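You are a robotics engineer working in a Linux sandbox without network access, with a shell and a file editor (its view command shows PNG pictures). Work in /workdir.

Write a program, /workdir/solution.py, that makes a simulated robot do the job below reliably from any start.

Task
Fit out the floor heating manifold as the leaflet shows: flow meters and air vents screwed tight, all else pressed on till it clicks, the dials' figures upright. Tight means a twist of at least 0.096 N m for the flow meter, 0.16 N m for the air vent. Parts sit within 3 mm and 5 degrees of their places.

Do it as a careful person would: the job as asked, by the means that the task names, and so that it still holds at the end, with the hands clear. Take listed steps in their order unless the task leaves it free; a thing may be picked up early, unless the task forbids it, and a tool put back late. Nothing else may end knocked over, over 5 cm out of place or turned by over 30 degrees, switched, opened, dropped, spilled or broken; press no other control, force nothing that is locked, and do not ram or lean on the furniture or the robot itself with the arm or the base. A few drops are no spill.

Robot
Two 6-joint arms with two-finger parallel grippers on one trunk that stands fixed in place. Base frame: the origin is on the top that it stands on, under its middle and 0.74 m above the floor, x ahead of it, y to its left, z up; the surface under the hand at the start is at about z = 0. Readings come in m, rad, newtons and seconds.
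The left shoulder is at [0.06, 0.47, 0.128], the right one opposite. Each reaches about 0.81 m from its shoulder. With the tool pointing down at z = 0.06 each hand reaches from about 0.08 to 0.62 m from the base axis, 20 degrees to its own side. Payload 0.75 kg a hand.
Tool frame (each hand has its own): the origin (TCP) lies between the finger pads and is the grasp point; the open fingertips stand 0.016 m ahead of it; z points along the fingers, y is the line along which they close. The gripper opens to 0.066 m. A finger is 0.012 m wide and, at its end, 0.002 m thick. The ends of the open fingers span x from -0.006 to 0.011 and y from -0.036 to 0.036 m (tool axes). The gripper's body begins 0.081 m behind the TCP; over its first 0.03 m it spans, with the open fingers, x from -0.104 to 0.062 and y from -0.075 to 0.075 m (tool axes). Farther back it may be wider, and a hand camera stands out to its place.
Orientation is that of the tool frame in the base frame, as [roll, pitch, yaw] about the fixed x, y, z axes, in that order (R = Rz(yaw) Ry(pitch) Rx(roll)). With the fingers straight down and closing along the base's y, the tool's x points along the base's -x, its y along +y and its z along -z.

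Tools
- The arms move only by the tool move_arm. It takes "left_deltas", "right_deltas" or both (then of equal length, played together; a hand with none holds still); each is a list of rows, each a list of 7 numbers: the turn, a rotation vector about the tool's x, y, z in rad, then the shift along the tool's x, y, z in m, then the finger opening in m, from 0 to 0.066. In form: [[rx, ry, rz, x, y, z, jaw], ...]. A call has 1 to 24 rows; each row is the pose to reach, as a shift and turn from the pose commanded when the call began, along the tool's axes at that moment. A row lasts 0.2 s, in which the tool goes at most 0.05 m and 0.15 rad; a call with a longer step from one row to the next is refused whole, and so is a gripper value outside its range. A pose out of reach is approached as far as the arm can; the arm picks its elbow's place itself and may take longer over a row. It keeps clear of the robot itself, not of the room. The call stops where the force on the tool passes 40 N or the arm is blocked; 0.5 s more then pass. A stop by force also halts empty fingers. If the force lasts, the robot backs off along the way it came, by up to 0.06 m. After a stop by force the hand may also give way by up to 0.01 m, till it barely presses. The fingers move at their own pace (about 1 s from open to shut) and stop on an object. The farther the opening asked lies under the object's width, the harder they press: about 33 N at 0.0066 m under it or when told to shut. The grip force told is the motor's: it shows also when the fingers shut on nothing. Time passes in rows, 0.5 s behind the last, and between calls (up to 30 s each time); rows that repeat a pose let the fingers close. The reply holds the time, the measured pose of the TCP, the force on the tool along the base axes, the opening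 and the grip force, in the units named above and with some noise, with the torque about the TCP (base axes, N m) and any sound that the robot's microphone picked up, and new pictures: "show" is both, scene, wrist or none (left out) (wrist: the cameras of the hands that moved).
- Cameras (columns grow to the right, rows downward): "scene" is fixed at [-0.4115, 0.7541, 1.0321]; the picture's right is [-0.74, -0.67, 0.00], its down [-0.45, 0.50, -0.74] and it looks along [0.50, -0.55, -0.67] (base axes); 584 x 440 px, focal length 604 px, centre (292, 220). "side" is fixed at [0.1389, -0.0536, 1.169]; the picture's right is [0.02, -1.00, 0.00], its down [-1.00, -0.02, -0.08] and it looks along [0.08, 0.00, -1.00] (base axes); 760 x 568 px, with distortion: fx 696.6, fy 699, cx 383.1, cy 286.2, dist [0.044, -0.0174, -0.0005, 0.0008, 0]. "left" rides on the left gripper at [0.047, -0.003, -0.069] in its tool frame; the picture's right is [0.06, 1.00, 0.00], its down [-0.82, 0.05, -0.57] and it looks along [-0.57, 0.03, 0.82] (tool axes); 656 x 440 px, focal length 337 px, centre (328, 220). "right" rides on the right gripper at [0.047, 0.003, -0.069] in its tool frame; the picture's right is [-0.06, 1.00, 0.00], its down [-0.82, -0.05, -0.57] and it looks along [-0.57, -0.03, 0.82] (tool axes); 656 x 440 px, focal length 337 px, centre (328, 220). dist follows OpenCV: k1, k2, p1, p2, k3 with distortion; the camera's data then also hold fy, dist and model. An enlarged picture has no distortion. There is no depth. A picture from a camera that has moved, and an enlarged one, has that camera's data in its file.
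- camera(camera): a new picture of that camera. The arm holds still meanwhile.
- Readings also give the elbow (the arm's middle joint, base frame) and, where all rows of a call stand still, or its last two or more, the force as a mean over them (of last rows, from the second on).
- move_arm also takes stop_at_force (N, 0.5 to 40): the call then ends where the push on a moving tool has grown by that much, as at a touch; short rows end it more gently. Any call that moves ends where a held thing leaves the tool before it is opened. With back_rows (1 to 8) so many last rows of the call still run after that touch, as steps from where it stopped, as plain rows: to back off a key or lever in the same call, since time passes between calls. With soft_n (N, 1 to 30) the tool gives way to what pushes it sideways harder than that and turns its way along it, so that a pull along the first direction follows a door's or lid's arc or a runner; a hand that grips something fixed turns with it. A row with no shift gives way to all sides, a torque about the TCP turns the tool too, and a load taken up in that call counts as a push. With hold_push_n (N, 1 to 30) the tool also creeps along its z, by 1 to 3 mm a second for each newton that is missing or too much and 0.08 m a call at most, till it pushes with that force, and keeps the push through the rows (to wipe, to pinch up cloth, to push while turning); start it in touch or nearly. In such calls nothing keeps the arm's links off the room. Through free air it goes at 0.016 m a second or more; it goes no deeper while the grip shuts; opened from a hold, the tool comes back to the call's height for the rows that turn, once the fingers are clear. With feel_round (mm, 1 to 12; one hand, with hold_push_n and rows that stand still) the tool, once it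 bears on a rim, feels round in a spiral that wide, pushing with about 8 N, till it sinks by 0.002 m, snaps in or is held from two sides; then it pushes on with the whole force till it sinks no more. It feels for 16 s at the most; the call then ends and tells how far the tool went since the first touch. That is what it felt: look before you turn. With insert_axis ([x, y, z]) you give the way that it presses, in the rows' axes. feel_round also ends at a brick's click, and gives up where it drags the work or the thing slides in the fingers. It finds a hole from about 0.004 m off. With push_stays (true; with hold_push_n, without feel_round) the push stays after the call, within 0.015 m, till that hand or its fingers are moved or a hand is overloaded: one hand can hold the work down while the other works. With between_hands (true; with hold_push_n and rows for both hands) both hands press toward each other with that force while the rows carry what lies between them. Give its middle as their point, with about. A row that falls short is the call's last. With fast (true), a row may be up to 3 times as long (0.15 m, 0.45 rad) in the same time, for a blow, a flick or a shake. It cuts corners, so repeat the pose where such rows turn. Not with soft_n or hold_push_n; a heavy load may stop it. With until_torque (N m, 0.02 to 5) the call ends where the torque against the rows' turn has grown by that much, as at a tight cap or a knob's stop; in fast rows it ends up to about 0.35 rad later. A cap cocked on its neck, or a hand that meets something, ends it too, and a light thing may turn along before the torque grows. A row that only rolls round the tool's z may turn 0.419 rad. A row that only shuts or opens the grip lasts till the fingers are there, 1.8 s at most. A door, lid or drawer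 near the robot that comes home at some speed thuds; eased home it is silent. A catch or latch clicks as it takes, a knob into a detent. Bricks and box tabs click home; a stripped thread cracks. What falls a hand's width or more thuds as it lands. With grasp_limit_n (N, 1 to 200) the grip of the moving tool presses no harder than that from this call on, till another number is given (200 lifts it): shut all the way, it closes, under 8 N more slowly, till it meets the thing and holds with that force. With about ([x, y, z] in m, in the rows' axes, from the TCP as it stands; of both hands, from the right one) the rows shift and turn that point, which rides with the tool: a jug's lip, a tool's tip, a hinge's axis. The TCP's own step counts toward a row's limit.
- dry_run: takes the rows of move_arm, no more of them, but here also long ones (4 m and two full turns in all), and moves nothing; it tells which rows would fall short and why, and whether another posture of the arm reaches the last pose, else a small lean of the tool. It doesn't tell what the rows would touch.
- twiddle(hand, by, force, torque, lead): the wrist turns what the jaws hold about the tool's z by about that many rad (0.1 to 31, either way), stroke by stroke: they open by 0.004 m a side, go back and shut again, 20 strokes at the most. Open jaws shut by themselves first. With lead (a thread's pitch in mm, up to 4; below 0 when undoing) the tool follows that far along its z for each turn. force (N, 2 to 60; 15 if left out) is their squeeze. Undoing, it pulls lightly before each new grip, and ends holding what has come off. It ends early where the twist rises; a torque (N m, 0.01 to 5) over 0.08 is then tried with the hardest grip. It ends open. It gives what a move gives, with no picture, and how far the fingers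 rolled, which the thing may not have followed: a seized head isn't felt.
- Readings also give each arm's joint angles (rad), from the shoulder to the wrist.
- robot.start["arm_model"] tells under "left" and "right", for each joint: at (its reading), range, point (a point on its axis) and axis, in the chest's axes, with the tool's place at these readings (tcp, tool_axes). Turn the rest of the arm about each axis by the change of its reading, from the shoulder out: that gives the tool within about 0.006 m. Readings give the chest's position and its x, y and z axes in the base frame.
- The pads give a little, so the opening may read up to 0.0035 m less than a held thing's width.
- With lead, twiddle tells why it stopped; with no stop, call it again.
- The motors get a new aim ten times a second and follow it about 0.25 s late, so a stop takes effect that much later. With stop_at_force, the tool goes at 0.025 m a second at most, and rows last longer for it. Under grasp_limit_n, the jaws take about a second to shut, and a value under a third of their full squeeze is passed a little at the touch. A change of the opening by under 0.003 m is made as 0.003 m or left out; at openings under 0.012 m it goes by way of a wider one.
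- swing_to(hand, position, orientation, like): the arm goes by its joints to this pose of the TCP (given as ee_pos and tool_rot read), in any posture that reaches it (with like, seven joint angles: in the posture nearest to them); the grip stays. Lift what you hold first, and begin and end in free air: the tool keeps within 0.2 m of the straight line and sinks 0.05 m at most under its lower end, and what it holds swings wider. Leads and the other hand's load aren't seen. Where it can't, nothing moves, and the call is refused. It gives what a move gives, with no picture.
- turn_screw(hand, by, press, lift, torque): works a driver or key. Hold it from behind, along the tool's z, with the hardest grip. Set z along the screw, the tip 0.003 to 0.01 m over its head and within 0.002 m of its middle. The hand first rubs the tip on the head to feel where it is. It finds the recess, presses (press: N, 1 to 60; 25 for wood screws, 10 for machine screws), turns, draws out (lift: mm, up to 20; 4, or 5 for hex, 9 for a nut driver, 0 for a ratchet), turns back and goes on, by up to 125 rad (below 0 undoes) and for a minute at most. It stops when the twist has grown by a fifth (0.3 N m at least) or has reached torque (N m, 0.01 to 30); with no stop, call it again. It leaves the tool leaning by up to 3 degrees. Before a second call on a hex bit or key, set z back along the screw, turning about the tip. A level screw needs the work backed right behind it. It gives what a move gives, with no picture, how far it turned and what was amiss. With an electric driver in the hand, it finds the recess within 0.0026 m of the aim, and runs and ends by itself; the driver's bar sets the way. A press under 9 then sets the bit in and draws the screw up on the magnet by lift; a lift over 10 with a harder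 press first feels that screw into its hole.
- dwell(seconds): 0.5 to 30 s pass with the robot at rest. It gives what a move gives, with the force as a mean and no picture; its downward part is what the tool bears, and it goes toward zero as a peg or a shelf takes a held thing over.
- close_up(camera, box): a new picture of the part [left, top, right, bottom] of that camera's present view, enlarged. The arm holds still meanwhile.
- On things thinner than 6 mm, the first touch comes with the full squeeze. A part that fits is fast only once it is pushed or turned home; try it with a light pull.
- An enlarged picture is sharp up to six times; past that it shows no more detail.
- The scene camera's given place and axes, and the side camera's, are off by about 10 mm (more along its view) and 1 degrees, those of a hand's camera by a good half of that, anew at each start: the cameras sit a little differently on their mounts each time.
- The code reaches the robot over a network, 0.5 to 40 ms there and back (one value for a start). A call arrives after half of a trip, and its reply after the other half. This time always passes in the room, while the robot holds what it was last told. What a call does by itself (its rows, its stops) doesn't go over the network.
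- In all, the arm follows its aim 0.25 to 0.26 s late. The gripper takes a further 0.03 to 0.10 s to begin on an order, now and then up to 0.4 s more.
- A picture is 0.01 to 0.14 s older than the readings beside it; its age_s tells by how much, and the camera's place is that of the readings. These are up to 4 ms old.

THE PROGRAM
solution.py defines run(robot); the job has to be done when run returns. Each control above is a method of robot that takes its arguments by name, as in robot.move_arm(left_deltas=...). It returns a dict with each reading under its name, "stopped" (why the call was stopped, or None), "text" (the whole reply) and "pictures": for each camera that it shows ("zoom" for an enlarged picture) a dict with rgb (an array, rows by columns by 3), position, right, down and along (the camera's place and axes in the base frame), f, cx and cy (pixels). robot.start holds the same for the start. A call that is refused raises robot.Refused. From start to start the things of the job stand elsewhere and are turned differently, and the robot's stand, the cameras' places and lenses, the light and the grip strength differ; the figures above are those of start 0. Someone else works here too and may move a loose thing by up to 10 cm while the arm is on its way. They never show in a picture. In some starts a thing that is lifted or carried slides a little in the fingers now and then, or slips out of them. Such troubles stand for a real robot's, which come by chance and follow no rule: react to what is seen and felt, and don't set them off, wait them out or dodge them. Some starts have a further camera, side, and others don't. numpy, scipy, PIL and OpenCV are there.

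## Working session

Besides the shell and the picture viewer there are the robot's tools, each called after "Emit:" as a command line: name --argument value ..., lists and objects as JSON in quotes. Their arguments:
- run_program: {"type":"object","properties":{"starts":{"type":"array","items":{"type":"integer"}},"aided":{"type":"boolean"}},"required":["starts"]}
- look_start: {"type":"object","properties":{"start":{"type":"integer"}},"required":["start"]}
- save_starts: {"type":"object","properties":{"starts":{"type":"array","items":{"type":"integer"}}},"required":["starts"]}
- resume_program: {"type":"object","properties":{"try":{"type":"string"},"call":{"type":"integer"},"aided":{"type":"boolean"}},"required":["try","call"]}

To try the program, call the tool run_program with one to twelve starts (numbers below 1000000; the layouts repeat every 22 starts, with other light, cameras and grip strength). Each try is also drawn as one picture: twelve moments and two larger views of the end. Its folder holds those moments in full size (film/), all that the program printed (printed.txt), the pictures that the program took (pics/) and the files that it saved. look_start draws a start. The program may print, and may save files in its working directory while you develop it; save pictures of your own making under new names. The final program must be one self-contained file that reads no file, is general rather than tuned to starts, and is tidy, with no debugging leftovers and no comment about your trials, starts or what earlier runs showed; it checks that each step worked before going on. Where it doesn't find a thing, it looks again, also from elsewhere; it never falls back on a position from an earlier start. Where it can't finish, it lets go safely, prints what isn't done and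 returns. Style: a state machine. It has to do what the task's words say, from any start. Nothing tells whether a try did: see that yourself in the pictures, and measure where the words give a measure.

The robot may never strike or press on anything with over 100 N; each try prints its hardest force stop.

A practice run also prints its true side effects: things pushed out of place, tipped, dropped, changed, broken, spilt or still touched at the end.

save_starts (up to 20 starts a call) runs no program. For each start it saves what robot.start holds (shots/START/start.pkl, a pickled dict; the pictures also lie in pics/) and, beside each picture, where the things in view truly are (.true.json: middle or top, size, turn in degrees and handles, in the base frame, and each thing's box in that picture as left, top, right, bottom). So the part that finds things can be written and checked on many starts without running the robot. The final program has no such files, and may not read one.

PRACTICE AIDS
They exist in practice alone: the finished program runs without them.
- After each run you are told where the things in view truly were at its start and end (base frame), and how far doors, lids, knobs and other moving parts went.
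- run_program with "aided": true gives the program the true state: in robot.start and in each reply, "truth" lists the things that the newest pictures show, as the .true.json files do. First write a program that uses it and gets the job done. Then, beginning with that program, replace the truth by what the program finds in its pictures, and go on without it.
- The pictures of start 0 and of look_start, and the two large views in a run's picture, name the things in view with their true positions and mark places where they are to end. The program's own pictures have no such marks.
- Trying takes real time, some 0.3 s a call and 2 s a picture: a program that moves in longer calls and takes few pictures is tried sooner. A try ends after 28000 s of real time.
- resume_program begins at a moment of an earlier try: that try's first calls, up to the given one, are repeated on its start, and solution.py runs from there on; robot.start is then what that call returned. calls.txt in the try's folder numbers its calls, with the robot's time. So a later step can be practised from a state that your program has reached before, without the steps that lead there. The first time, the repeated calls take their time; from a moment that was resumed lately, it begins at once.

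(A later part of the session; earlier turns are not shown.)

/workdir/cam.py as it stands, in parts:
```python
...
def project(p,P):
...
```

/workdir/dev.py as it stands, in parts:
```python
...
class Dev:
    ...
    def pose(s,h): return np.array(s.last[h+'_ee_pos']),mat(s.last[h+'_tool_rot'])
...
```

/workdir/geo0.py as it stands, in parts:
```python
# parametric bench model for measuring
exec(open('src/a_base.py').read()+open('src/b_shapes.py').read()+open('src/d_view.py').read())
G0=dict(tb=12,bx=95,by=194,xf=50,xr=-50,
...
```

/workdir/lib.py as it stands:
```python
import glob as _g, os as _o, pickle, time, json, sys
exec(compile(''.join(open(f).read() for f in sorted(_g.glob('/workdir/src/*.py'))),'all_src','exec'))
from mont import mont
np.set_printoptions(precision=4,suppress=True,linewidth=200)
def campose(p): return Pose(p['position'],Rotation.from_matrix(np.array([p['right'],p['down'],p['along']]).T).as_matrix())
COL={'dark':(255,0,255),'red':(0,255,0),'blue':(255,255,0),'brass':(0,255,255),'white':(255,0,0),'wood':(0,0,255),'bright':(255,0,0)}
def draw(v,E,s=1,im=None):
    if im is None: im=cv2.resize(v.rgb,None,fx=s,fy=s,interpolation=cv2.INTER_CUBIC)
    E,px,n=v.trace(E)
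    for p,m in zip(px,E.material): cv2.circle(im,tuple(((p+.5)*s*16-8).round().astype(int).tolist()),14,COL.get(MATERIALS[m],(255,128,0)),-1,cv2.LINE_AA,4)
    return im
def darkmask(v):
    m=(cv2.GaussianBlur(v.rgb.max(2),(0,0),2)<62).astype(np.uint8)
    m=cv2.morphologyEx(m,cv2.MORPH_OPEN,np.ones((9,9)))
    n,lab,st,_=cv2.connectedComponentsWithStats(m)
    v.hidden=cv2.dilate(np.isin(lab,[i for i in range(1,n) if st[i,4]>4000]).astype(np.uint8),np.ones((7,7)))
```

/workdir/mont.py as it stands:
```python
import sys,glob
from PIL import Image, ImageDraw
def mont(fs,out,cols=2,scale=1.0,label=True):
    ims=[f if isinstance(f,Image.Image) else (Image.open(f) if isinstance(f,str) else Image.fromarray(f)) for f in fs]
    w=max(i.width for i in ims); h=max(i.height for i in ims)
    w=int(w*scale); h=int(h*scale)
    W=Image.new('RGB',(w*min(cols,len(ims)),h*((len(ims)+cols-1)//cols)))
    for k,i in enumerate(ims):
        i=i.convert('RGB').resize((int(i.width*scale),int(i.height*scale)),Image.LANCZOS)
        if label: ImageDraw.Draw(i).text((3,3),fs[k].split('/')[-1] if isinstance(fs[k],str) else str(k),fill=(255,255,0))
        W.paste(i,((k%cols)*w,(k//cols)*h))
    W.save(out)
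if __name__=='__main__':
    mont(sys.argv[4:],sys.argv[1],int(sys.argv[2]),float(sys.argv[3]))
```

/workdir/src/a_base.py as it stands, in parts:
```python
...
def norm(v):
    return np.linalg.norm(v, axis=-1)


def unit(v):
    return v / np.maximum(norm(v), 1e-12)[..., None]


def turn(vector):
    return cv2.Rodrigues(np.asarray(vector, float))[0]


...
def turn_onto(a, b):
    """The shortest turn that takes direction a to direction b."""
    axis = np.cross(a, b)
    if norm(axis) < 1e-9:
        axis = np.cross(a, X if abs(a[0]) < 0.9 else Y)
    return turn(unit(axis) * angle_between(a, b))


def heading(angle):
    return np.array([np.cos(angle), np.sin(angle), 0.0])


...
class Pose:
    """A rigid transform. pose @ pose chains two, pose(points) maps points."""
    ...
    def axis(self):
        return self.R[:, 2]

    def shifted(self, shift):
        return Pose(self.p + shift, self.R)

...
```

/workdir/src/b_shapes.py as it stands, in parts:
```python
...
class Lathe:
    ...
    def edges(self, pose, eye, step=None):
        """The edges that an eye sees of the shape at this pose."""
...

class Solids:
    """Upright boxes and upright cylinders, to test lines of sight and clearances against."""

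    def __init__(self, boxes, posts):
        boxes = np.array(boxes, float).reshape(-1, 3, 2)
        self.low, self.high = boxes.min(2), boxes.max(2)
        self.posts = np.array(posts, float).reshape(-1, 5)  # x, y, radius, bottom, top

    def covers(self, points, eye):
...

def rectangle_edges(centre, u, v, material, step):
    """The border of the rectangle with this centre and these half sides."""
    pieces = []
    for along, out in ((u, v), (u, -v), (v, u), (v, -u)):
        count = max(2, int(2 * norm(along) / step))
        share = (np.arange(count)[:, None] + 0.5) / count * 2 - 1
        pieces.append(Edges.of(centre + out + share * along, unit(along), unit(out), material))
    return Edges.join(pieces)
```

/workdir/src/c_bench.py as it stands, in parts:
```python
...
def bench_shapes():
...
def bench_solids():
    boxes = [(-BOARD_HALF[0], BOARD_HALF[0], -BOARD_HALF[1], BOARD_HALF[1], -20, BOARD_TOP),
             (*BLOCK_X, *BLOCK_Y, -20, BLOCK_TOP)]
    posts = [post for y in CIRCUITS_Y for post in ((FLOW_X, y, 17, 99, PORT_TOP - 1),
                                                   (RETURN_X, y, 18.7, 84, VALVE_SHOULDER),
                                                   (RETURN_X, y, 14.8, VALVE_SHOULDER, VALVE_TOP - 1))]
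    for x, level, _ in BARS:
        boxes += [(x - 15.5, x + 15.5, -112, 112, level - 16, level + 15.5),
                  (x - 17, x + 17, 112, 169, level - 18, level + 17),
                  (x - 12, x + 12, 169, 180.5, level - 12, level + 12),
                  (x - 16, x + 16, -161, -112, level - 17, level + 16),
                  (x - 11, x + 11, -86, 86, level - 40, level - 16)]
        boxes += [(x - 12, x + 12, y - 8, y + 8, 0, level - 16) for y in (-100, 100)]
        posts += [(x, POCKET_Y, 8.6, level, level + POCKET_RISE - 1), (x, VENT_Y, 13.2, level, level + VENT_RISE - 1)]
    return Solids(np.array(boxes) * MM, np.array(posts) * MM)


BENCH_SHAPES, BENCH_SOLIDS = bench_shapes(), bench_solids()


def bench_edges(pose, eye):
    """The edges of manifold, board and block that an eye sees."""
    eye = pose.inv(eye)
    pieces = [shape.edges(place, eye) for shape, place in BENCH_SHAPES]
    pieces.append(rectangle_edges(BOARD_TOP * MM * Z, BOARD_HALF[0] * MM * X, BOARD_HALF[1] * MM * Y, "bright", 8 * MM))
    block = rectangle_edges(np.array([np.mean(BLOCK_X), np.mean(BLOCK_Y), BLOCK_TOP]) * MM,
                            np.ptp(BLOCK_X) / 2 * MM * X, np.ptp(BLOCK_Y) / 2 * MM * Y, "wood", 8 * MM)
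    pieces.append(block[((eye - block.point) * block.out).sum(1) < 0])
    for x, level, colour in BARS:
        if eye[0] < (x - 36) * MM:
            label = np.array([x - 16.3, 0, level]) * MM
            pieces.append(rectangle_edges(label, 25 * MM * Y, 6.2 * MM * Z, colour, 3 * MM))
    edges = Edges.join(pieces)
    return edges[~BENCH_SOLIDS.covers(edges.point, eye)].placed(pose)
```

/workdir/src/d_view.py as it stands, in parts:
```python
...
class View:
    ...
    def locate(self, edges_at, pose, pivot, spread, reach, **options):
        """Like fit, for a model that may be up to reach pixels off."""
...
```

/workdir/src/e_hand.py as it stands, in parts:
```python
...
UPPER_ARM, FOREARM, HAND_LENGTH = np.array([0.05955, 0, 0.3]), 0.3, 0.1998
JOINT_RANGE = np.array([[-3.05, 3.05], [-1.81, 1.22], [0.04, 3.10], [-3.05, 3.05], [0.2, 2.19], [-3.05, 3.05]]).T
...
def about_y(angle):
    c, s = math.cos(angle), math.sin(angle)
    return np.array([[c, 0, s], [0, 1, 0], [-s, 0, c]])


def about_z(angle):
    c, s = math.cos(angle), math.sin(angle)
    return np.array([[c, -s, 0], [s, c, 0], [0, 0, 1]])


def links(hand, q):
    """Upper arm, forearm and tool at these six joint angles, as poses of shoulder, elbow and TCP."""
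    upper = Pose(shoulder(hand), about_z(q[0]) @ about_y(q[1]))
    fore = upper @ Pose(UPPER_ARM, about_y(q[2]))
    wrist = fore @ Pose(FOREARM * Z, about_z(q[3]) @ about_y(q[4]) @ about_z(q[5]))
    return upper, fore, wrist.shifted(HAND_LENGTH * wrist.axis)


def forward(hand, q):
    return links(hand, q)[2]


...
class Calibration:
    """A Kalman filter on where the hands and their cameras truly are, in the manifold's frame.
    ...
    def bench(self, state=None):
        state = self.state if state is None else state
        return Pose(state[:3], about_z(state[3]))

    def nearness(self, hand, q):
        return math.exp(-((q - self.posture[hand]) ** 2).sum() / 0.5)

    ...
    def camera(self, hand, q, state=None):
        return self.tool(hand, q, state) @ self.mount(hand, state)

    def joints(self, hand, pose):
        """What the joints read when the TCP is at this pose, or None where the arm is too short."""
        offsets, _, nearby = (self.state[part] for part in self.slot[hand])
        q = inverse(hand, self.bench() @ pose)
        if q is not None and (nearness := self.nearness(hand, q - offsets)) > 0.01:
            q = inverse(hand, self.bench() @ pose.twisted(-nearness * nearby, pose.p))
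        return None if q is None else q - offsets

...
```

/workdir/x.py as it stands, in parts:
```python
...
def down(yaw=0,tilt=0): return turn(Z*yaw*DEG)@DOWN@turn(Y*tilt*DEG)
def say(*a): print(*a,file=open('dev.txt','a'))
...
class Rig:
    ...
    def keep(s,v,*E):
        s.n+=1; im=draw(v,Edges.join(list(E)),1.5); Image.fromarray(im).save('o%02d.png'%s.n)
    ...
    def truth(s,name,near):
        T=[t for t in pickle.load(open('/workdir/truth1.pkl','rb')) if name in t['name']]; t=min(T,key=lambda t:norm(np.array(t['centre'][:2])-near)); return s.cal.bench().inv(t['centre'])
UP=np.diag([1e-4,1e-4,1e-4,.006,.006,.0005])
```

View /workdir/v/a.png

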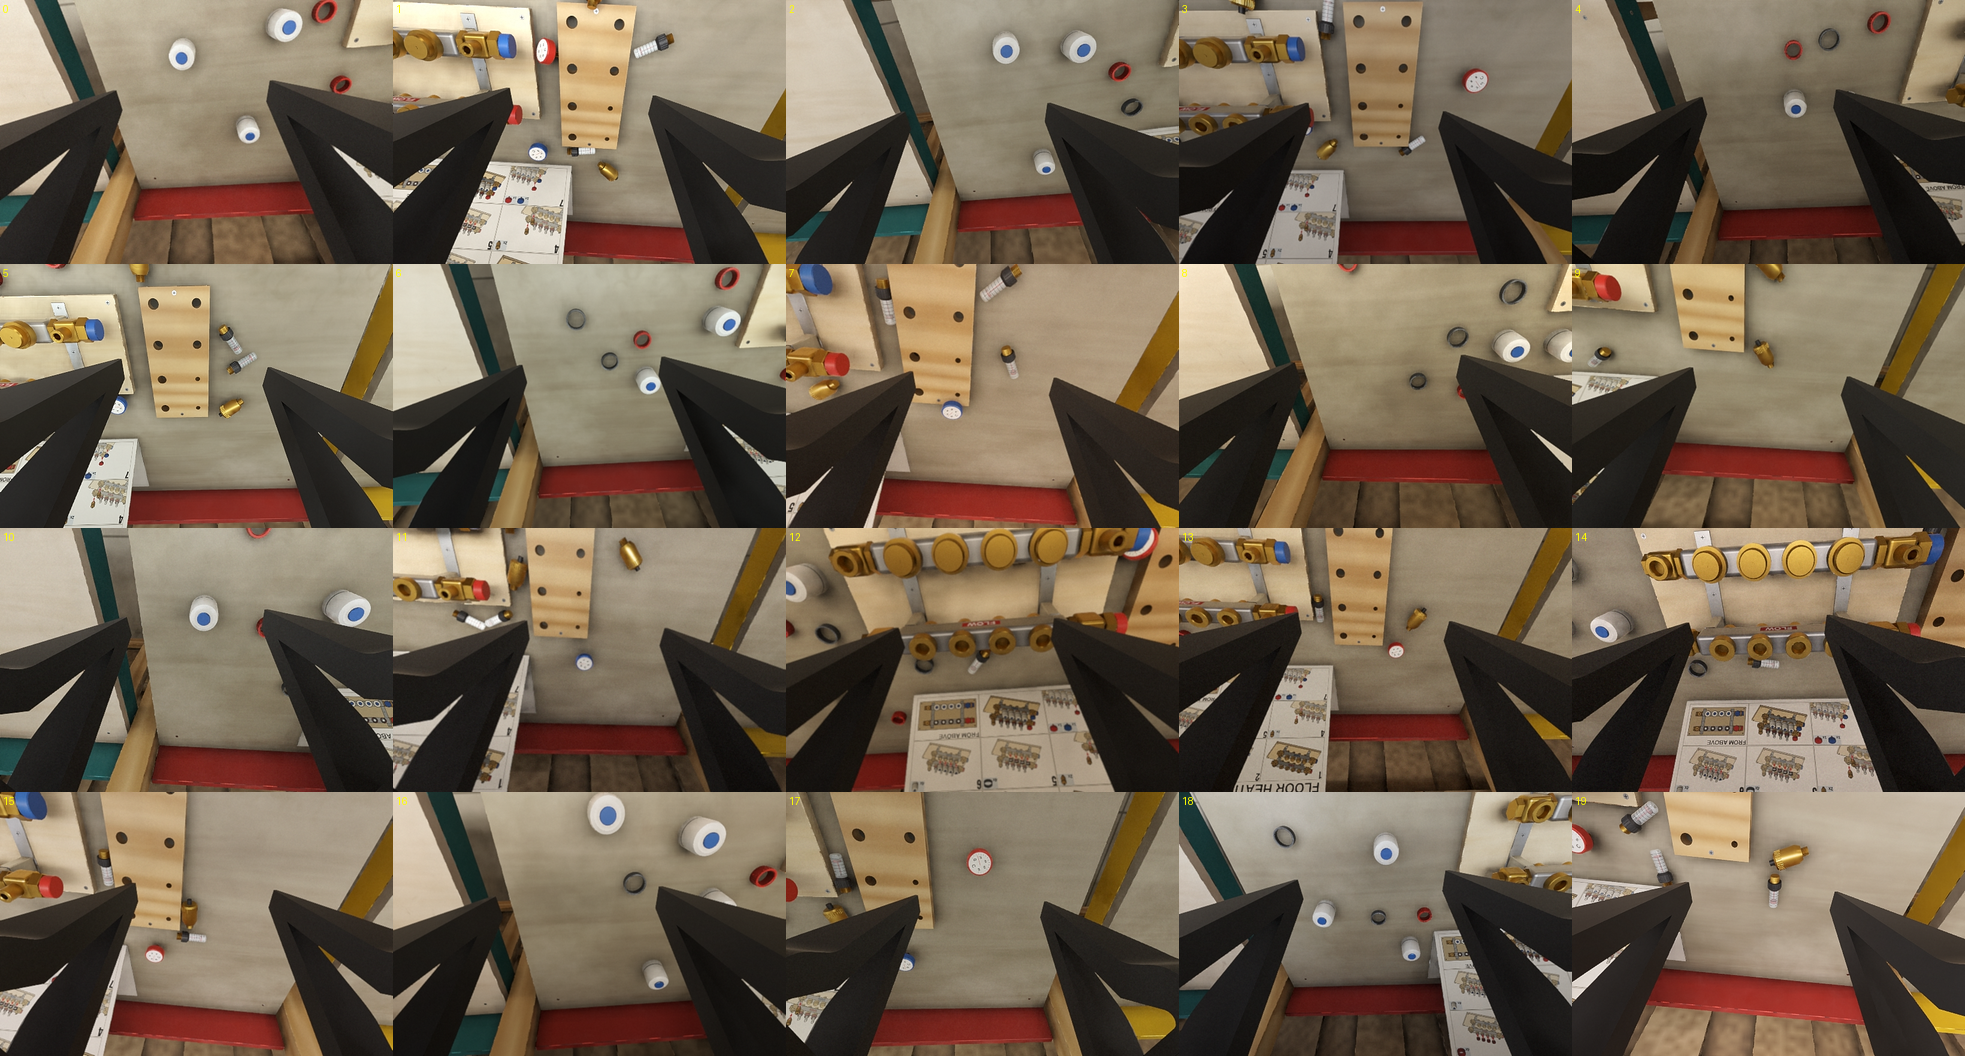

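```bash
cd /workdir && cat > t17.py <<'EOF'
from lib import *
import cam
print(open('cam.py').read())
ims=[]
for s in (0,3,7,9,12,17):
    st=pickle.load(open(f'shots/{s}/start.pkl','rb')); ims+=[st['pictures']['scene']['rgb'],cv2.resize(st['pictures']['side']['rgb'],(584,436))]
mont(ims,'v/a.png',4,0.82)
EOF
python3 t17.py
```

```text
import numpy as np, cv2
def project(p,P):
    P=np.atleast_2d(P)
    R=np.array([p['right'],p['down'],p['along']])
    c=(P-np.array(p['position']))@R.T
    x=c[:,0]/c[:,2]; y=c[:,1]/c[:,2]
    if 'dist' in p:
        k1,k2,p1,p2,k3=p['dist']; r2=x*x+y*y
        g=1+k1*r2+k2*r2*r2+k3*r2**3
        x,y=x*g+2*p1*x*y+p2*(r2+2*x*x), y*g+p1*(r2+2*y*y)+2*p2*x*y
    return np.stack([p['f']*x+p['cx'],p.get('fy',p['f'])*y+p['cy']],1)
def ortho(p,z=0.0,x0=0.7,x1=-0.1,y0=0.7,y1=-0.7,res=0.002):
    xs=np.arange(x0,x1,-res); ys=np.arange(y0,y1,-res)
    X,Y=np.meshgrid(xs,ys,indexing='ij')
    uv=project(p,np.stack([X.ravel(),Y.ravel(),np.full(X.size,z)],1)).astype(np.float32)-0.5
    return cv2.remap(p['rgb'],uv[:,0].reshape(X.shape),uv[:,1].reshape(X.shape),cv2.INTER_LINEAR)
```

View /workdir/v/a.png

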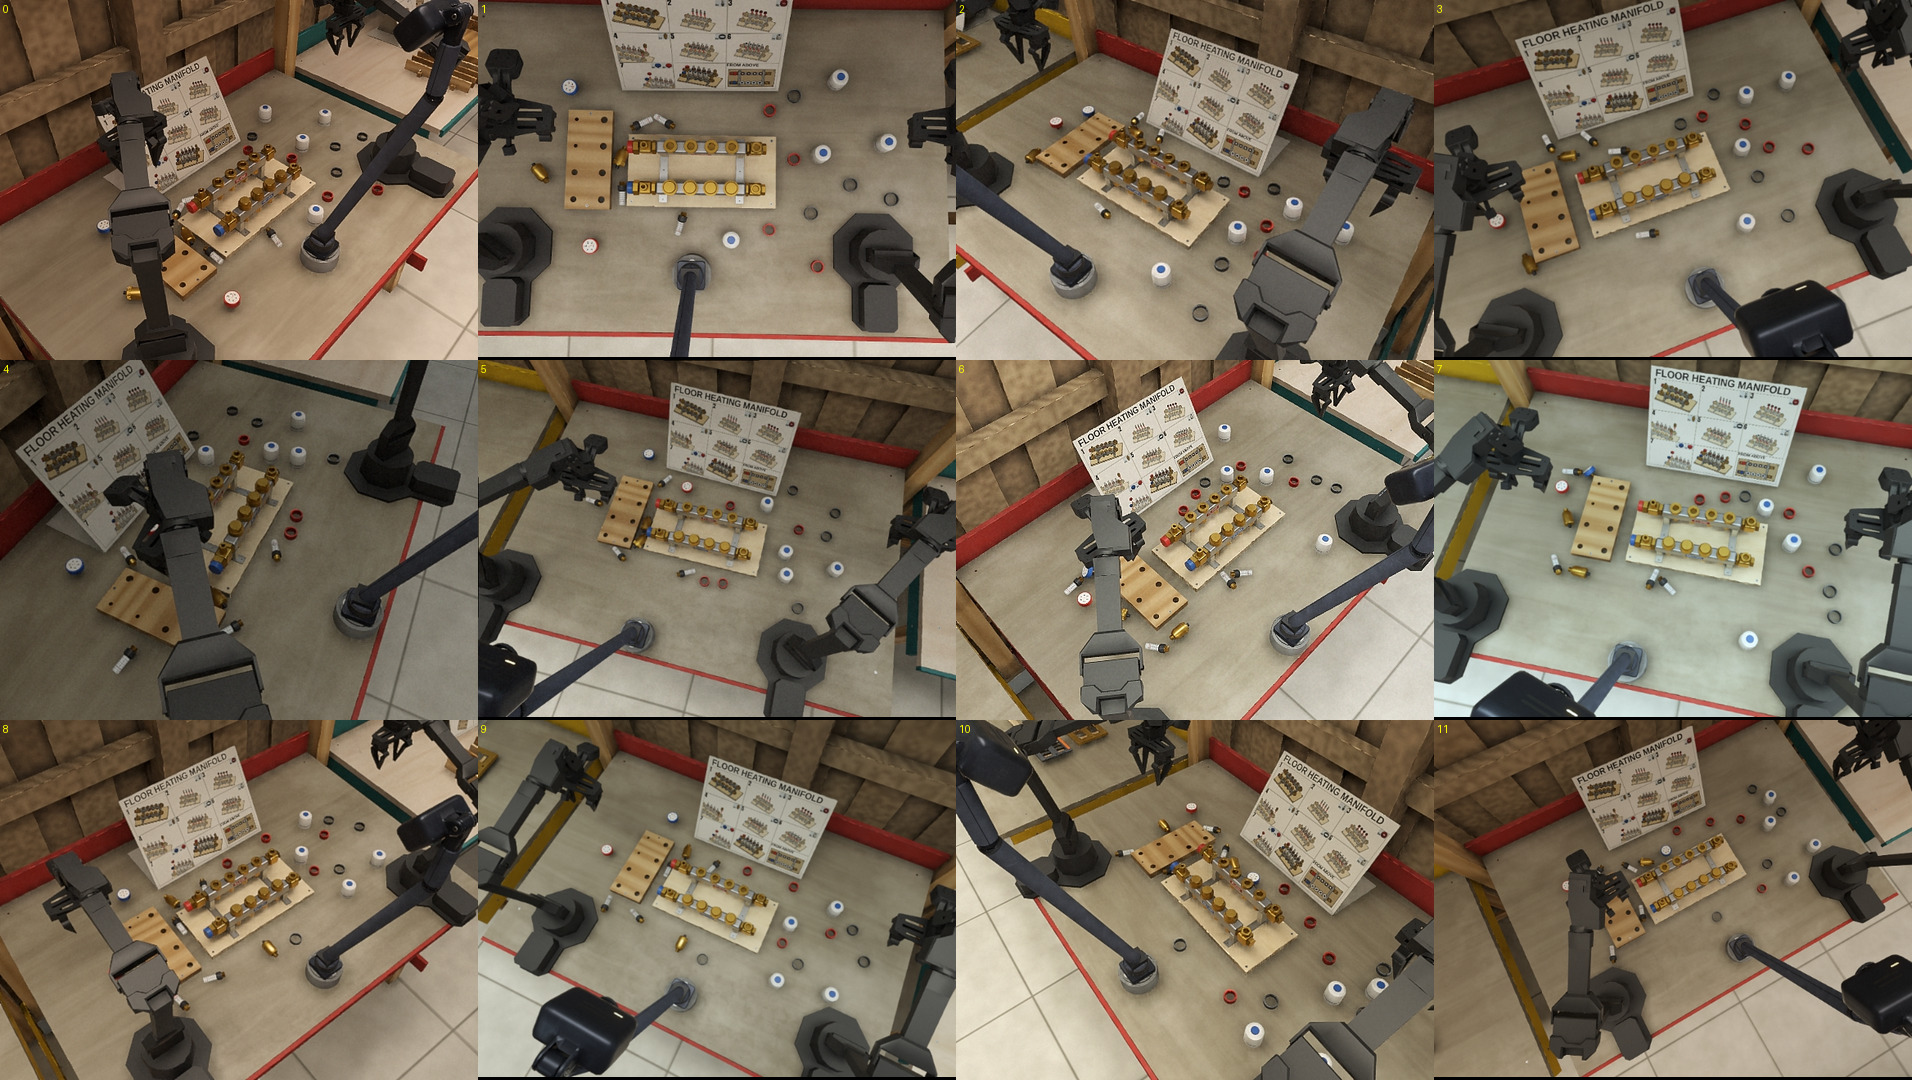

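```bash
cd /workdir && cat > t18.py <<'EOF'
from lib import *
import cam
from scipy.optimize import least_squares
def corners(p):
    im=cv2.GaussianBlur(p['rgb'],(0,0),0.8).astype(float); c=cam.project(p,np.array([[.64,-.05,.12]]))[0]
    ref=np.percentile(im[max(0,int(c[1])-25):int(c[1])+25,int(c[0])-25:int(c[0])+25].reshape(-1,3),85,axis=0)
    m=((im/ref).min(2)>0.8).astype(np.uint8); m=cv2.morphologyEx(m,cv2.MORPH_CLOSE,np.ones((3,3)))
    cs,_=cv2.findContours(m,cv2.RETR_EXTERNAL,cv2.CHAIN_APPROX_NONE); cs=[k for k in cs if cv2.pointPolygonTest(cv2.convexHull(k),(float(c[0]),float(c[1])),False)>0]
    if not cs: return
    k=max(cs,key=cv2.contourArea); h=cv2.convexHull(k); a=cv2.approxPolyDP(h,5,True)[:,0]
    if len(a)==4 and cv2.contourArea(k)>.85*cv2.contourArea(h) and a.min()>2: return a+.5
def model(x):
    cx,cy,yaw,w,h,lean=x; R=turn(Z*yaw); return np.array([[cx,cy,0]])+np.array([[t*h*np.sin(lean),s*w/2,t*h*np.cos(lean)] for s,t in((1,0),(1,1),(-1,1),(-1,0))])@R.T
for s in range(40):
    st=pickle.load(open(f'shots/{s}/start.pkl','rb')); obs=[(p,c) for k in('scene','side') for p in [st['pictures'][k]] if (c:=corners(p)) is not None]
    if not obs: continue
    def res(x):
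        r=[]
        for p,c in obs:
            u=cam.project(p,model(x)); r+=list(min((u-np.roll(cc,k,0) for k in range(4) for cc in(c,c[::-1])),key=lambda d:(d*d).sum()).ravel())
        return r
    o=least_squares(res,[.57,-.05,0,.4,.3,.4]); print(s,s%22,len(obs),o.x[:2].round(3),(o.x[2]/DEG).round(0),o.x[3:5].round(3),(o.x[5]/DEG).round(1),np.std(o.fun).round(1))
EOF
python3 t18.py | sort -k2,2n
```

```text
2 2 1 [ 0.602 -0.079] 0.0 [0.411 0.294] 29.0 0.2
24 2 2 [ 0.589 -0.059] 1.0 [0.419 0.297] 31.1 3.3
26 4 2 [0.578 0.043] 2.0 [0.416 0.301] 26.5 1.7
4 4 2 [0.567 0.047] 0.0 [0.406 0.329] 18.7 6.7
27 5 1 [ 0.576 -0.132] 6.0 [0.41  0.286] 31.2 0.2
5 5 2 [ 0.575 -0.146] 6.0 [0.418 0.29 ] 31.5 2.3
28 6 2 [ 0.627 -0.122] -0.0 [0.42  0.306] 29.2 1.9
6 6 2 [ 0.607 -0.113] -0.0 [0.416 0.306] 28.8 2.2
29 7 1 [ 0.586 -0.101] -1.0 [0.421 0.287] 30.7 0.1
7 7 1 [ 0.609 -0.101] -3.0 [0.422 0.296] 31.2 0.3
30 8 1 [0.6   0.029] 2.0 [0.416 0.293] 30.7 0.2
8 8 1 [0.564 0.024] 1.0 [0.401 0.295] 29.1 0.1
9 9 1 [ 0.612 -0.127] 0.0 [0.42  0.298] 30.5 0.3
11 11 2 [ 0.578 -0.099] -0.0 [0.395 0.312] 15.4 8.4
33 11 1 [ 0.583 -0.079] -3.0 [0.421 0.304] 30.7 0.2
12 12 2 [0.533 0.016] 1.0 [0.415 0.296] 29.4 1.1
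34 12 1 [ 0.541 -0.004] 1.0 [0.415 0.3  ] 27.5 0.2
35 13 1 [ 0.568 -0.019] 1.0 [0.419 0.297] 31.4 1.0
14 14 1 [ 0.586 -0.133] 2.0 [0.413 0.298] 28.9 0.1
37 15 1 [ 0.599 -0.067] -2.0 [0.418 0.296] 30.0 0.0
38 16 2 [ 0.501 -0.025] 0.0 [0.405 0.316] 22.5 5.5
17 17 2 [0.572 0.041] -2.0 [0.423 0.294] 31.6 2.8
39 17 1 [0.55  0.025] -2.0 [0.403 0.29 ] 30.2 0.4
```

```bash
cd /workdir && python3 - <<'EOF'
s=open('src/b_shapes.py').read()
a=s.index('class Solids:'); b=s.index('def rectangle_edges')
s=s[:a]+'''def box(x0, x1, y0, y1, z0, z1):
    """A solid from sizes in mm: the pose of its middle, its half sizes, and whether it is round."""
    low, high = np.array([x0, y0, z0]) * MM, np.array([x1, y1, z1]) * MM
    return Pose((low + high) / 2), (high - low) / 2, False


def post(x, y, radius, z0, z1):
    return *box(x - radius, x + radius, y - radius, y + radius, z0, z1)[:2], True


def placed(solids, pose):
    return [(pose @ middle, half, is_round) for middle, half, is_round in solids]


class Solids:
    """Boxes and cylinders, to test lines of sight and clearances against."""

    def __init__(self, solids):
        self.middle = np.array([solid[0].p for solid in solids])[:, None]
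        self.axes = np.array([solid[0].R for solid in solids])
        self.half = np.array([solid[1] for solid in solids])[:, None]
        self.round = np.array([solid[2] for solid in solids])[:, None]

    def covers(self, points, eye):
        """Whether a solid lies between each point and the eye."""
        ray = unit(eye - points)
        start, ray = (points + 1.5 * MM * ray - self.middle) @ self.axes, ray @ self.axes + 1e-9
        near, far = (-self.half - start) / ray, (self.half - start) / ray
        enter, leave = np.minimum(near, far).max(2), np.maximum(near, far).min(2)
        a, b = (ray[..., :2] ** 2).sum(2), (ray[..., :2] * start[..., :2]).sum(2)
        square = b * b - a * ((start[..., :2] ** 2).sum(2) - (self.half[..., 0] - 0.4 * MM) ** 2)
        root = np.sqrt(np.maximum(square, 0))
        enter = np.where(self.round, np.maximum(enter, (-root - b) / a), enter)
        leave = np.where(self.round, np.minimum(leave, (root - b) / a), leave)
        return ((leave > np.maximum(enter, 0)) & (enter < norm(eye - points))).any(0)

    def gaps(self, points, chosen=slice(None)):
        x, y, z = np.abs((points - self.middle[chosen]) @ self.axes[chosen]).transpose(2, 0, 1)
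        half, is_round = self.half[chosen], self.round[chosen]
        x, y = np.where(is_round, np.sqrt(x * x + y * y), x), np.where(is_round, 0, y)
        x, y, z = x - half[..., 0], y - half[..., 1], z - half[..., 2]
        outside = np.sqrt(np.maximum(x, 0) ** 2 + np.maximum(y, 0) ** 2 + np.maximum(z, 0) ** 2)
        return outside + np.minimum(np.maximum(np.maximum(x, y), z), 0)

    def clearance(self, points, radii, enough):
        """The least gap between these balls and the solids, or enough if it is more than that."""
        middle = points.mean(0)
        near = self.gaps(middle[None])[:, 0] < (norm(points - middle) + radii).max() + enough
        return (self.gaps(points, near) - radii).min(initial=enough)


'''+s[b:]
open('src/b_shapes.py','w').write(s)
s=open('src/c_bench.py').read()
s=s.replace("    return Solids(np.array(boxes) * MM, np.array(posts) * MM)","    return [box(*sizes) for sizes in boxes] + [post(*sizes) for sizes in posts]")
s=s.replace("BENCH_SHAPES, BENCH_SOLIDS = bench_shapes(), bench_solids()","BENCH_SHAPES, BENCH_SOLIDS = bench_shapes(), bench_solids()\nBENCH = Solids(BENCH_SOLIDS)").replace("~BENCH_SOLIDS.covers","~BENCH.covers")
s+='''

# The leaflet is an A3 sheet that leans back. Its frame has its origin under the middle of its lower edge.
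LEAFLET_HALF = np.array([210, 148.5]) * MM
LEAFLET_SHEET = Pose(R=turn(30 * DEG * Y)) @ Pose(LEAFLET_HALF[1] * Z)
LEAFLET_SOLIDS = placed([box(-4, 10, -215, 215, -152, 153)], LEAFLET_SHEET) + [box(30, 150, -215, 215, 0, 50)]


def leaflet_edges(pose):
    return rectangle_edges(np.zeros(3), LEAFLET_HALF[0] * Y, LEAFLET_HALF[1] * Z, "bright", 6 * MM).placed(pose @ LEAFLET_SHEET)


# In the robot's frame: table, wall, the mast and the feet of the arms.
ROOM_SOLIDS = [box(-500, 1500, -1500, 1500, -100, 0), box(790, 900, -1500, 1500, 0, 1000),
               post(0, 0, 50, 0, 75), post(-10, 0, 35, 0, 1000),
               *(post(60, y, radius, 0, top) for y in (-470, 470) for radius, top in ((105, 22), (62, 110)))]
'''
open('src/c_bench.py','w').write(s)
EOF
cat > t19.py <<'EOF'
from lib import *
import cam
ims=[]
for s in (3,9,12,17):
    st=pickle.load(open(f'shots/{s}/start.pkl','rb'))
    for k in('scene','side'):
        p=st['pictures'][k]; im=cv2.resize(p['rgb'],None,fx=1.5,fy=1.5,interpolation=cv2.INTER_CUBIC)
        for P,h,r in ROOM_SOLIDS[2:]:
            for z in ((-1,1) if h[2]<.2 else (-1,-.6,-.2,0.2)):
                c=np.array([P.p+heading(t)*h[0]+z*h[2]*Z for t in np.linspace(0,6.29,40)]); cv2.polylines(im,[(cam.project(p,c)*1.5).astype(np.int32)],False,(0,255,0),1)
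        c=np.array([[.79,y,0] for y in np.linspace(-.7,.7,20)]); cv2.polylines(im,[(cam.project(p,c)*1.5).astype(np.int32)],False,(0,255,0),1)
        ims.append(cv2.resize(im,(876,660)))
mont(ims,'v/a.png',4,0.56)
EOF
python3 t19.py
```

```text
(no output)
```

View /workdir/v/a.png

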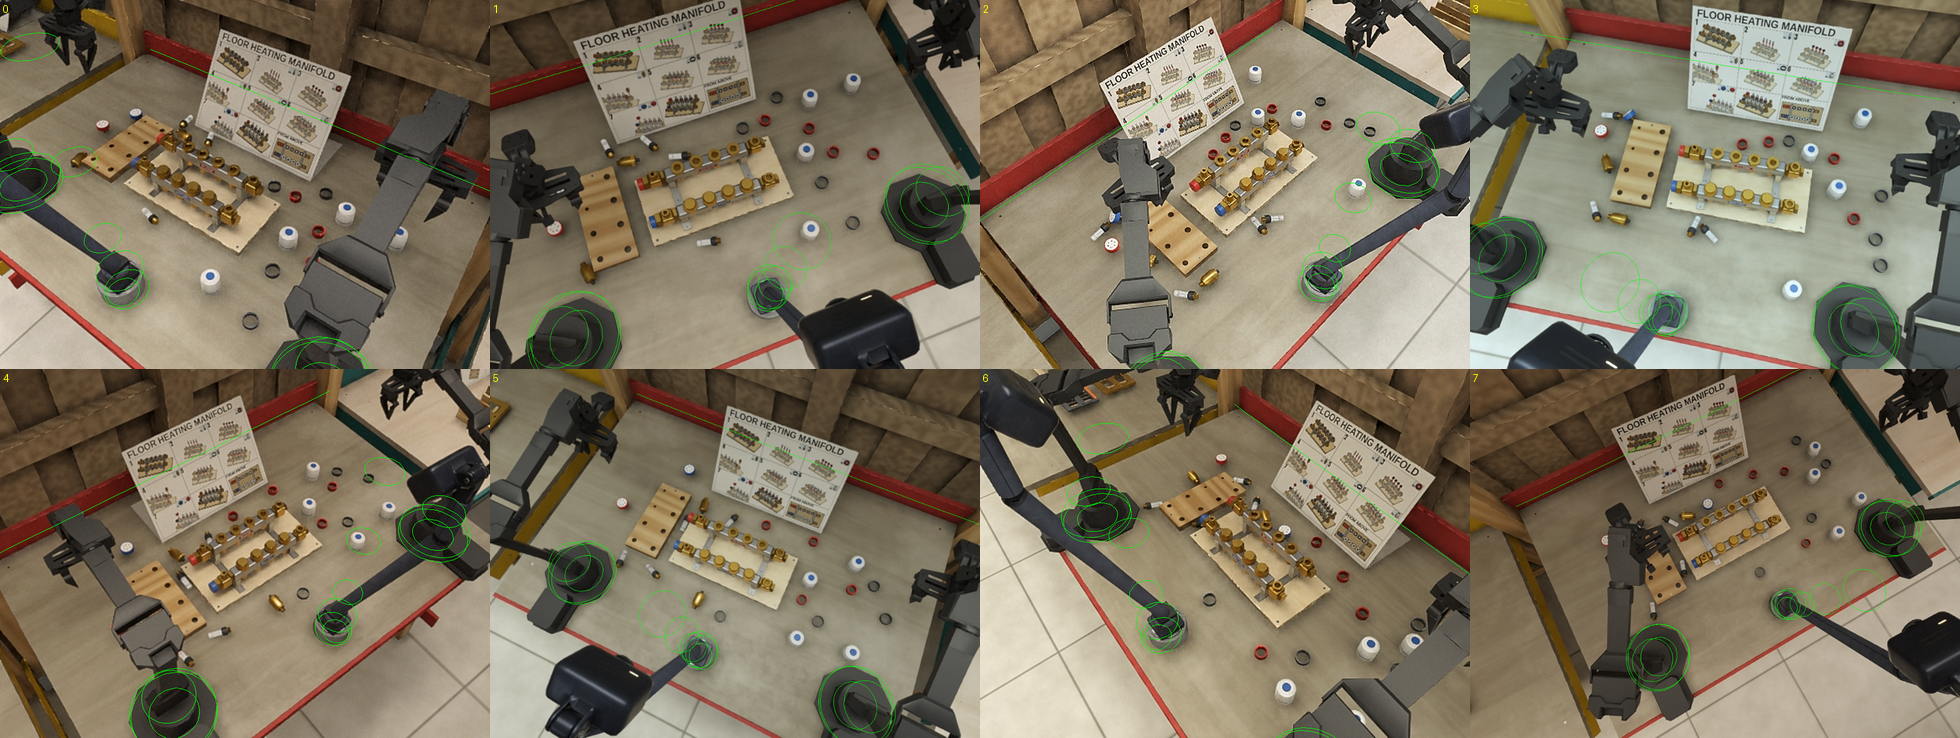

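```bash
cd /workdir && python3 - <<'EOF'
s=open('src/c_bench.py').read()
a=s.index('ROOM_SOLIDS = ')
s=s[:a]+'''ROOM_SOLIDS = [box(-500, 1500, -1500, 1500, -100, 0), box(755, 900, -1500, 1500, 0, 1000), post(0, 0, 50, 0, 70),
               *placed([post(0, 0, 32, 0, 900)], Pose(0.06 * Z, turn(-30 * DEG * Y))),
               *(post(60, y, radius, 0, top) for y in (-470, 470) for radius, top in ((105, 22), (62, 110)))]
'''
open('src/c_bench.py','w').write(s)
EOF
cat > src/f_plan.py <<'EOF'


# ---------------------------------------------------------------- keeping clear

def skin(x0, x1, y0, y1, z0, z1, step=16):
    """Points about a step apart on the faces of a box, from sizes in mm."""
    axes = [np.linspace(a, b, 2 + int((b - a) / step)) for a, b in ((x0, x1), (y0, y1), (z0, z1))]
    points = np.stack(np.meshgrid(*axes), -1).reshape(-1, 3)
    return points[((points == (x0, y0, z0)) | (points == (x1, y1, z1))).any(1)] * MM


def finger_probes():
    """Points on the finger at +y when the grip is shut, and the room that each of them needs."""
    sections = np.array([[-68, -20, 22, 6, 27], [-52, -26, 31, 5.5, 27], [-30, -17, 20, 3.5, 20.3],
                         [0, -8, 13, 0.5, 7.2], [15.5, -5, 10, 0, 2.3]])
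    points = []
    for z in (15.5, 11, 6, 0, -7, -15, -24, -34, -44, -54, -66):
        x0, x1, y0, y1 = (np.interp(z, sections[:, 0], column) for column in sections[:, 1:].T)
        points += [(x, y, z) for x in np.linspace(x0, x1, 4) for y in (y0, y1)]
    points = np.array(points) * MM
    return points, np.clip(-points[:, 2] * 0.05, 0, 3 * MM)


FINGER_PROBES, FINGER_ROOM = finger_probes()
BODY_PROBES = np.concatenate([skin(-22, 25, -76, 76, -102, -75), skin(26, 63, -10, 10, -98, -71),
                              skin(-125, -62, -25, 25, -138, -92, 22), skin(-55, -30, -20, 20, -110, -86, 30)])
DOWN = np.diag([-1.0, 1.0, -1.0])


class Space:
    """The room as it is for one arm at one moment: what that arm reaches and what it keeps clear of."""

    def __init__(self, arm, solids):
        self.arm, self.solids = arm, Solids(solids)

    def posture(self, tool, spare=0.0):
        """The joint readings for this pose of the tool, or None if the arm has not that much to spare there."""
        q = self.arm.joints(tool)
        margin = np.array([0, 0, 0.5, 0, 0, 0]) + spare
        if q is None or (q < JOINT_RANGE[0] + margin).any() or (q > JOINT_RANGE[1] - spare).any():
            return None
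        return q

    def clearance(self, q, jaw, enough, load=None):
        """The room round arm, hand and the balls (points in tool axes, radii) that stand for a held part."""
        _, fore, tool = (self.arm.calibration.bench().inv @ link for link in
                         links(self.arm.hand, q + self.arm.calibration.offsets(self.arm.hand)))
        finger = FINGER_PROBES + jaw / 2 * Y
        limbs = np.r_[fore(np.outer(np.linspace(0, FOREARM, 7), Z)), tool(np.outer((-0.135, -0.165), Z))]
        groups = [(tool(np.r_[finger, finger * (1, -1, 1)]), np.r_[FINGER_ROOM, FINGER_ROOM]),
                  (tool(BODY_PROBES), 4 * MM), (limbs, 48 * MM)]
        if load is not None:
            groups.append((tool(load[0]), load[1]))
        least = enough
        for points, radii in groups:
            least = self.solids.clearance(points, radii, least)
            if least < -6 * MM:
                break
        return least

    def raised(self, q, height):
        tool = self.arm.calibration.tool(self.arm.hand, q)
        if tool.p[2] < height - 0.01:
            for inward in (0, 0.02, 0.05, 0.09):
                higher = self.posture(tool.shifted((height - tool.p[2]) * Z - inward * heading(q[0])))
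                if higher is not None and np.abs(higher - q).max() < 1.2:
                    return [higher]
        return []

    def route(self, goal, jaw, load=None):
        """Postures through which the arm gets to the goal, or None if it finds no clear way."""
        start, room = self.arm.q, 20 * MM
        ends = [(forward(self.arm.hand, q).p, self.clearance(q, jaw, room, load)) for q in (start, goal)]
        folded = [np.array([q[0], -0.3, 1.6, 0, 1.6, q[5]]) for q in (start, goal)]
        best, best_lack = None, 6 * MM
        for height, middle in ((0, []), (0.12, []), (0.2, []), (0.26, []), (0.32, []), (0.26, folded), (0, folded)):
            path = [*self.raised(start, height), *middle, *self.raised(goal, height), goal]
            lack = 0
            for q in dense([start, *path], 0.035):
                place = forward(self.arm.hand, q).p
                needed = min(room, *(there + 0.15 * norm(place - end) - 1 * MM for end, there in ends))
                lack = max(lack, needed - self.clearance(q, jaw, needed, load))
                if lack >= best_lack:
                    break
            if lack == 0:
                return path
            if lack < best_lack:
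                best, best_lack = path, lack
        return best


def dense(path, step):
    """Postures along a path, no more than a step apart in any of the long joints, or thrice that in the wrist."""
    weights = np.array([1, 1, 1, 0.4, 0.4, 0.3])
    return np.concatenate([np.linspace(a, b, 2 + int((np.abs(b - a) * weights).max() / step))[1:]
                           for a, b in zip(path, path[1:])])


def grip_pose(height, lean, depth):
    """The tool in a part's frame: it leans about its closing line, and the part's axis, at
    this height, passes between the fingers at this depth beyond the TCP."""
    return Pose(height * Z, DOWN @ about_y(lean)) @ Pose([-2 * MM, 0, -depth])
EOF
python3 - <<'EOF'
s=open('/workdir/src/e_hand.py').read()
s=s.replace('''    def nearness(self''','''    def offsets(self, hand):
        return self.state[self.slot[hand][0]]

    def nearness(self''')
open('/workdir/src/e_hand.py','w').write(s)
s=open('/workdir/x.py').read()
s=s.replace("pickle.load(open('/workdir/truth1.pkl','rb'))","json.load(open('/workdir/shots/%s/pics/000_side.true.json'%_o.getcwd().split('start')[-1]))['things']")
s+='''
def mbody(P): return placed([post(0,0,8,0,9),post(0,0,12,9,23),post(0,0,8.7,23,62)],P)
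def findlying(g,v,shape,c,tilt,z):
    best=None
    for yaw in range(0,360,20):
        ax=heading(yaw*DEG)*np.sin(tilt*DEG)+Z*np.cos(tilt*DEG); mid=np.array([c[0],c[1],z]); P=Pose(mid-shape.top/2*ax,turn_onto(Z,ax))
        f=v.locate(lambda Q: shape.edges(Q,v.camera.p),P,mid,np.diag([1e-4,1e-4,.15,.01,.01,.0005]),60,keep=1)
        if best is None or f.share*f.count**.5>best.share*best.count**.5: best=f
    say('  lying %.2f'%best.share,best.count,best.pose(Z*shape.top/2),best.pose.axis); g.keep(v,shape.edges(best.pose,v.camera.p)); return best.pose
def spins(sp,P,G,jaw,up=.03,n=36,spare=.1):
    out=[]
    for k in range(n):
        T=P@Pose(R=about_z(k*2*np.pi/n))@G
        if T.axis[2]>-.3: continue
        q=sp.posture(T,spare); q2=sp.posture(T.shifted(up*Z),spare)
        if q is None or q2 is None: continue
        out.append((min(sp.clearance(q,jaw,.02),sp.clearance(q2,jaw,.02))-.002*abs(q[3])-.001*abs(q[5])-.01*abs(T.R[2,1]),k,T))
    return max(out,key=lambda o:o[0]) if out else (-1,0,None)
'''
open('/workdir/x.py','w').write(s)
EOF
ls shots/3/pics; cat > t20.py <<'EOF'
from x import *
st=pickle.load(open('shots/3/start.pkl','rb'))
class Rb: start=st
cal=Calibration(st); cal.state[:2]=(.32,.03); a=Arm(Rb,'left',cal)
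sp=Space(a,BENCH_SOLIDS+placed(ROOM_SOLIDS,cal.bench().inv)+placed(LEAFLET_SOLIDS,Pose([.25,0,0])))
print(len(BODY_PROBES),len(FINGER_PROBES)); t=time.time()
for yaw in (0,90,180,270):
  ax=heading(yaw*DEG)*np.sin(96*DEG)+Z*np.cos(96*DEG); P=Pose(np.array([.21,.24,.011])-.031*ax,turn_onto(Z,ax))
  for lean in (-70,-60,-50,40,50,60,70):
    for s,w in((15,24),(40,17)):
        G=grip_pose(s*MM,lean*DEG,.009); print(yaw,lean,s,'pick %.1f'%(spins(sp,P,G,w*MM+.012)[0]*1e3),'put',[round(float(spins(sp,Pose([.05,y,.104]),G,w*MM+.008)[0]*1e3),1) for y in(.075,-.075)] if yaw==0 else '')
print(time.time()-t); t=time.time()
q=sp.posture(Pose([.05,.075,.16],down(-50))); print(sp.route(q,.066),time.time()-t)
EOF
python3 t20.py | awk '{printf "%s | ", $0} NR%2==0{print ""}'
```

```text
000_left.json
000_left.png
000_left.true.json
000_right.json
000_right.png
000_right.true.json
000_scene.json
000_scene.png
000_scene.true.json
000_side.json
000_side.png
000_side.true.json
216 88 | 0 -70 15 pick -2.2 put [-3.9, -4.0] | 
0 -70 40 pick -12.3 put [15.9, 15.8] | 0 -60 15 pick -11.9 put [-4.0, -4.0] | 
0 -60 40 pick -1000.0 put [16.1, 16.3] | 0 -50 15 pick -1000.0 put [-3.9, -2.0] | 
0 -50 40 pick -1000.0 put [16.7, 19.8] | 0 40 15 pick -1000.0 put [-1.5, -2.6] | 
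0 40 40 pick -1000.0 put [17.7, 16.9] | 0 50 15 pick -1000.0 put [-2.0, -2.8] | 
0 50 40 pick -1000.0 put [17.4, 16.6] | 0 60 15 pick -28.1 put [-2.1, -2.9] | 
0 60 40 pick -1000.0 put [17.0, 16.4] | 0 70 15 pick 0.2 put [-1.9, -2.6] | 
0 70 40 pick -11.7 put [16.8, 16.1] | 90 -70 15 pick 1.2 put  | 
90 -70 40 pick -1.4 put  | 90 -60 15 pick 0.5 put  | 
90 -60 40 pick -2.1 put  | 90 -50 15 pick -15.6 put  | 
90 -50 40 pick -14.9 put  | 90 40 15 pick -2.0 put  | 
90 40 40 pick -4.6 put  | 90 50 15 pick -1.5 put  | 
90 50 40 pick -4.1 put  | 90 60 15 pick -0.5 put  | 
90 60 40 pick -3.2 put  | 90 70 15 pick 0.7 put  | 
90 70 40 pick -2.0 put  | 180 -70 15 pick 0.6 put  | 
180 -70 40 pick -2.0 put  | 180 -60 15 pick -7.8 put  | 
180 -60 40 pick -10.5 put  | 180 -50 15 pick -21.6 put  | 
180 -50 40 pick -15.8 put  | 180 40 15 pick -22.6 put  | 
180 40 40 pick -19.5 put  | 180 50 15 pick -4.4 put  | 
180 50 40 pick -7.3 put  | 180 60 15 pick 0.1 put  | 
180 60 40 pick -2.9 put  | 180 70 15 pick 1.9 put  | 
180 70 40 pick -0.9 put  | 270 -70 15 pick -2.1 put  | 
270 -70 40 pick -3.4 put  | 270 -60 15 pick -3.8 put  | 
270 -60 40 pick -5.8 put  | 270 -50 15 pick -14.8 put  | 
270 -50 40 pick -13.7 put  | 270 40 15 pick -11.6 put  | 
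270 40 40 pick -13.0 put  | 270 50 15 pick -6.5 put  | 
270 50 40 pick -8.5 put  | 270 60 15 pick -6.0 put  | 
270 60 40 pick -7.9 put  | 270 70 15 pick -3.1 put  | 
270 70 40 pick -4.4 put  | 0.5623397827148438 | 
[array([-0.8667,  0.4305,  1.1936,  0.    ,  1.5175,  0.006 ])] 0.00674748420715332 | 
```

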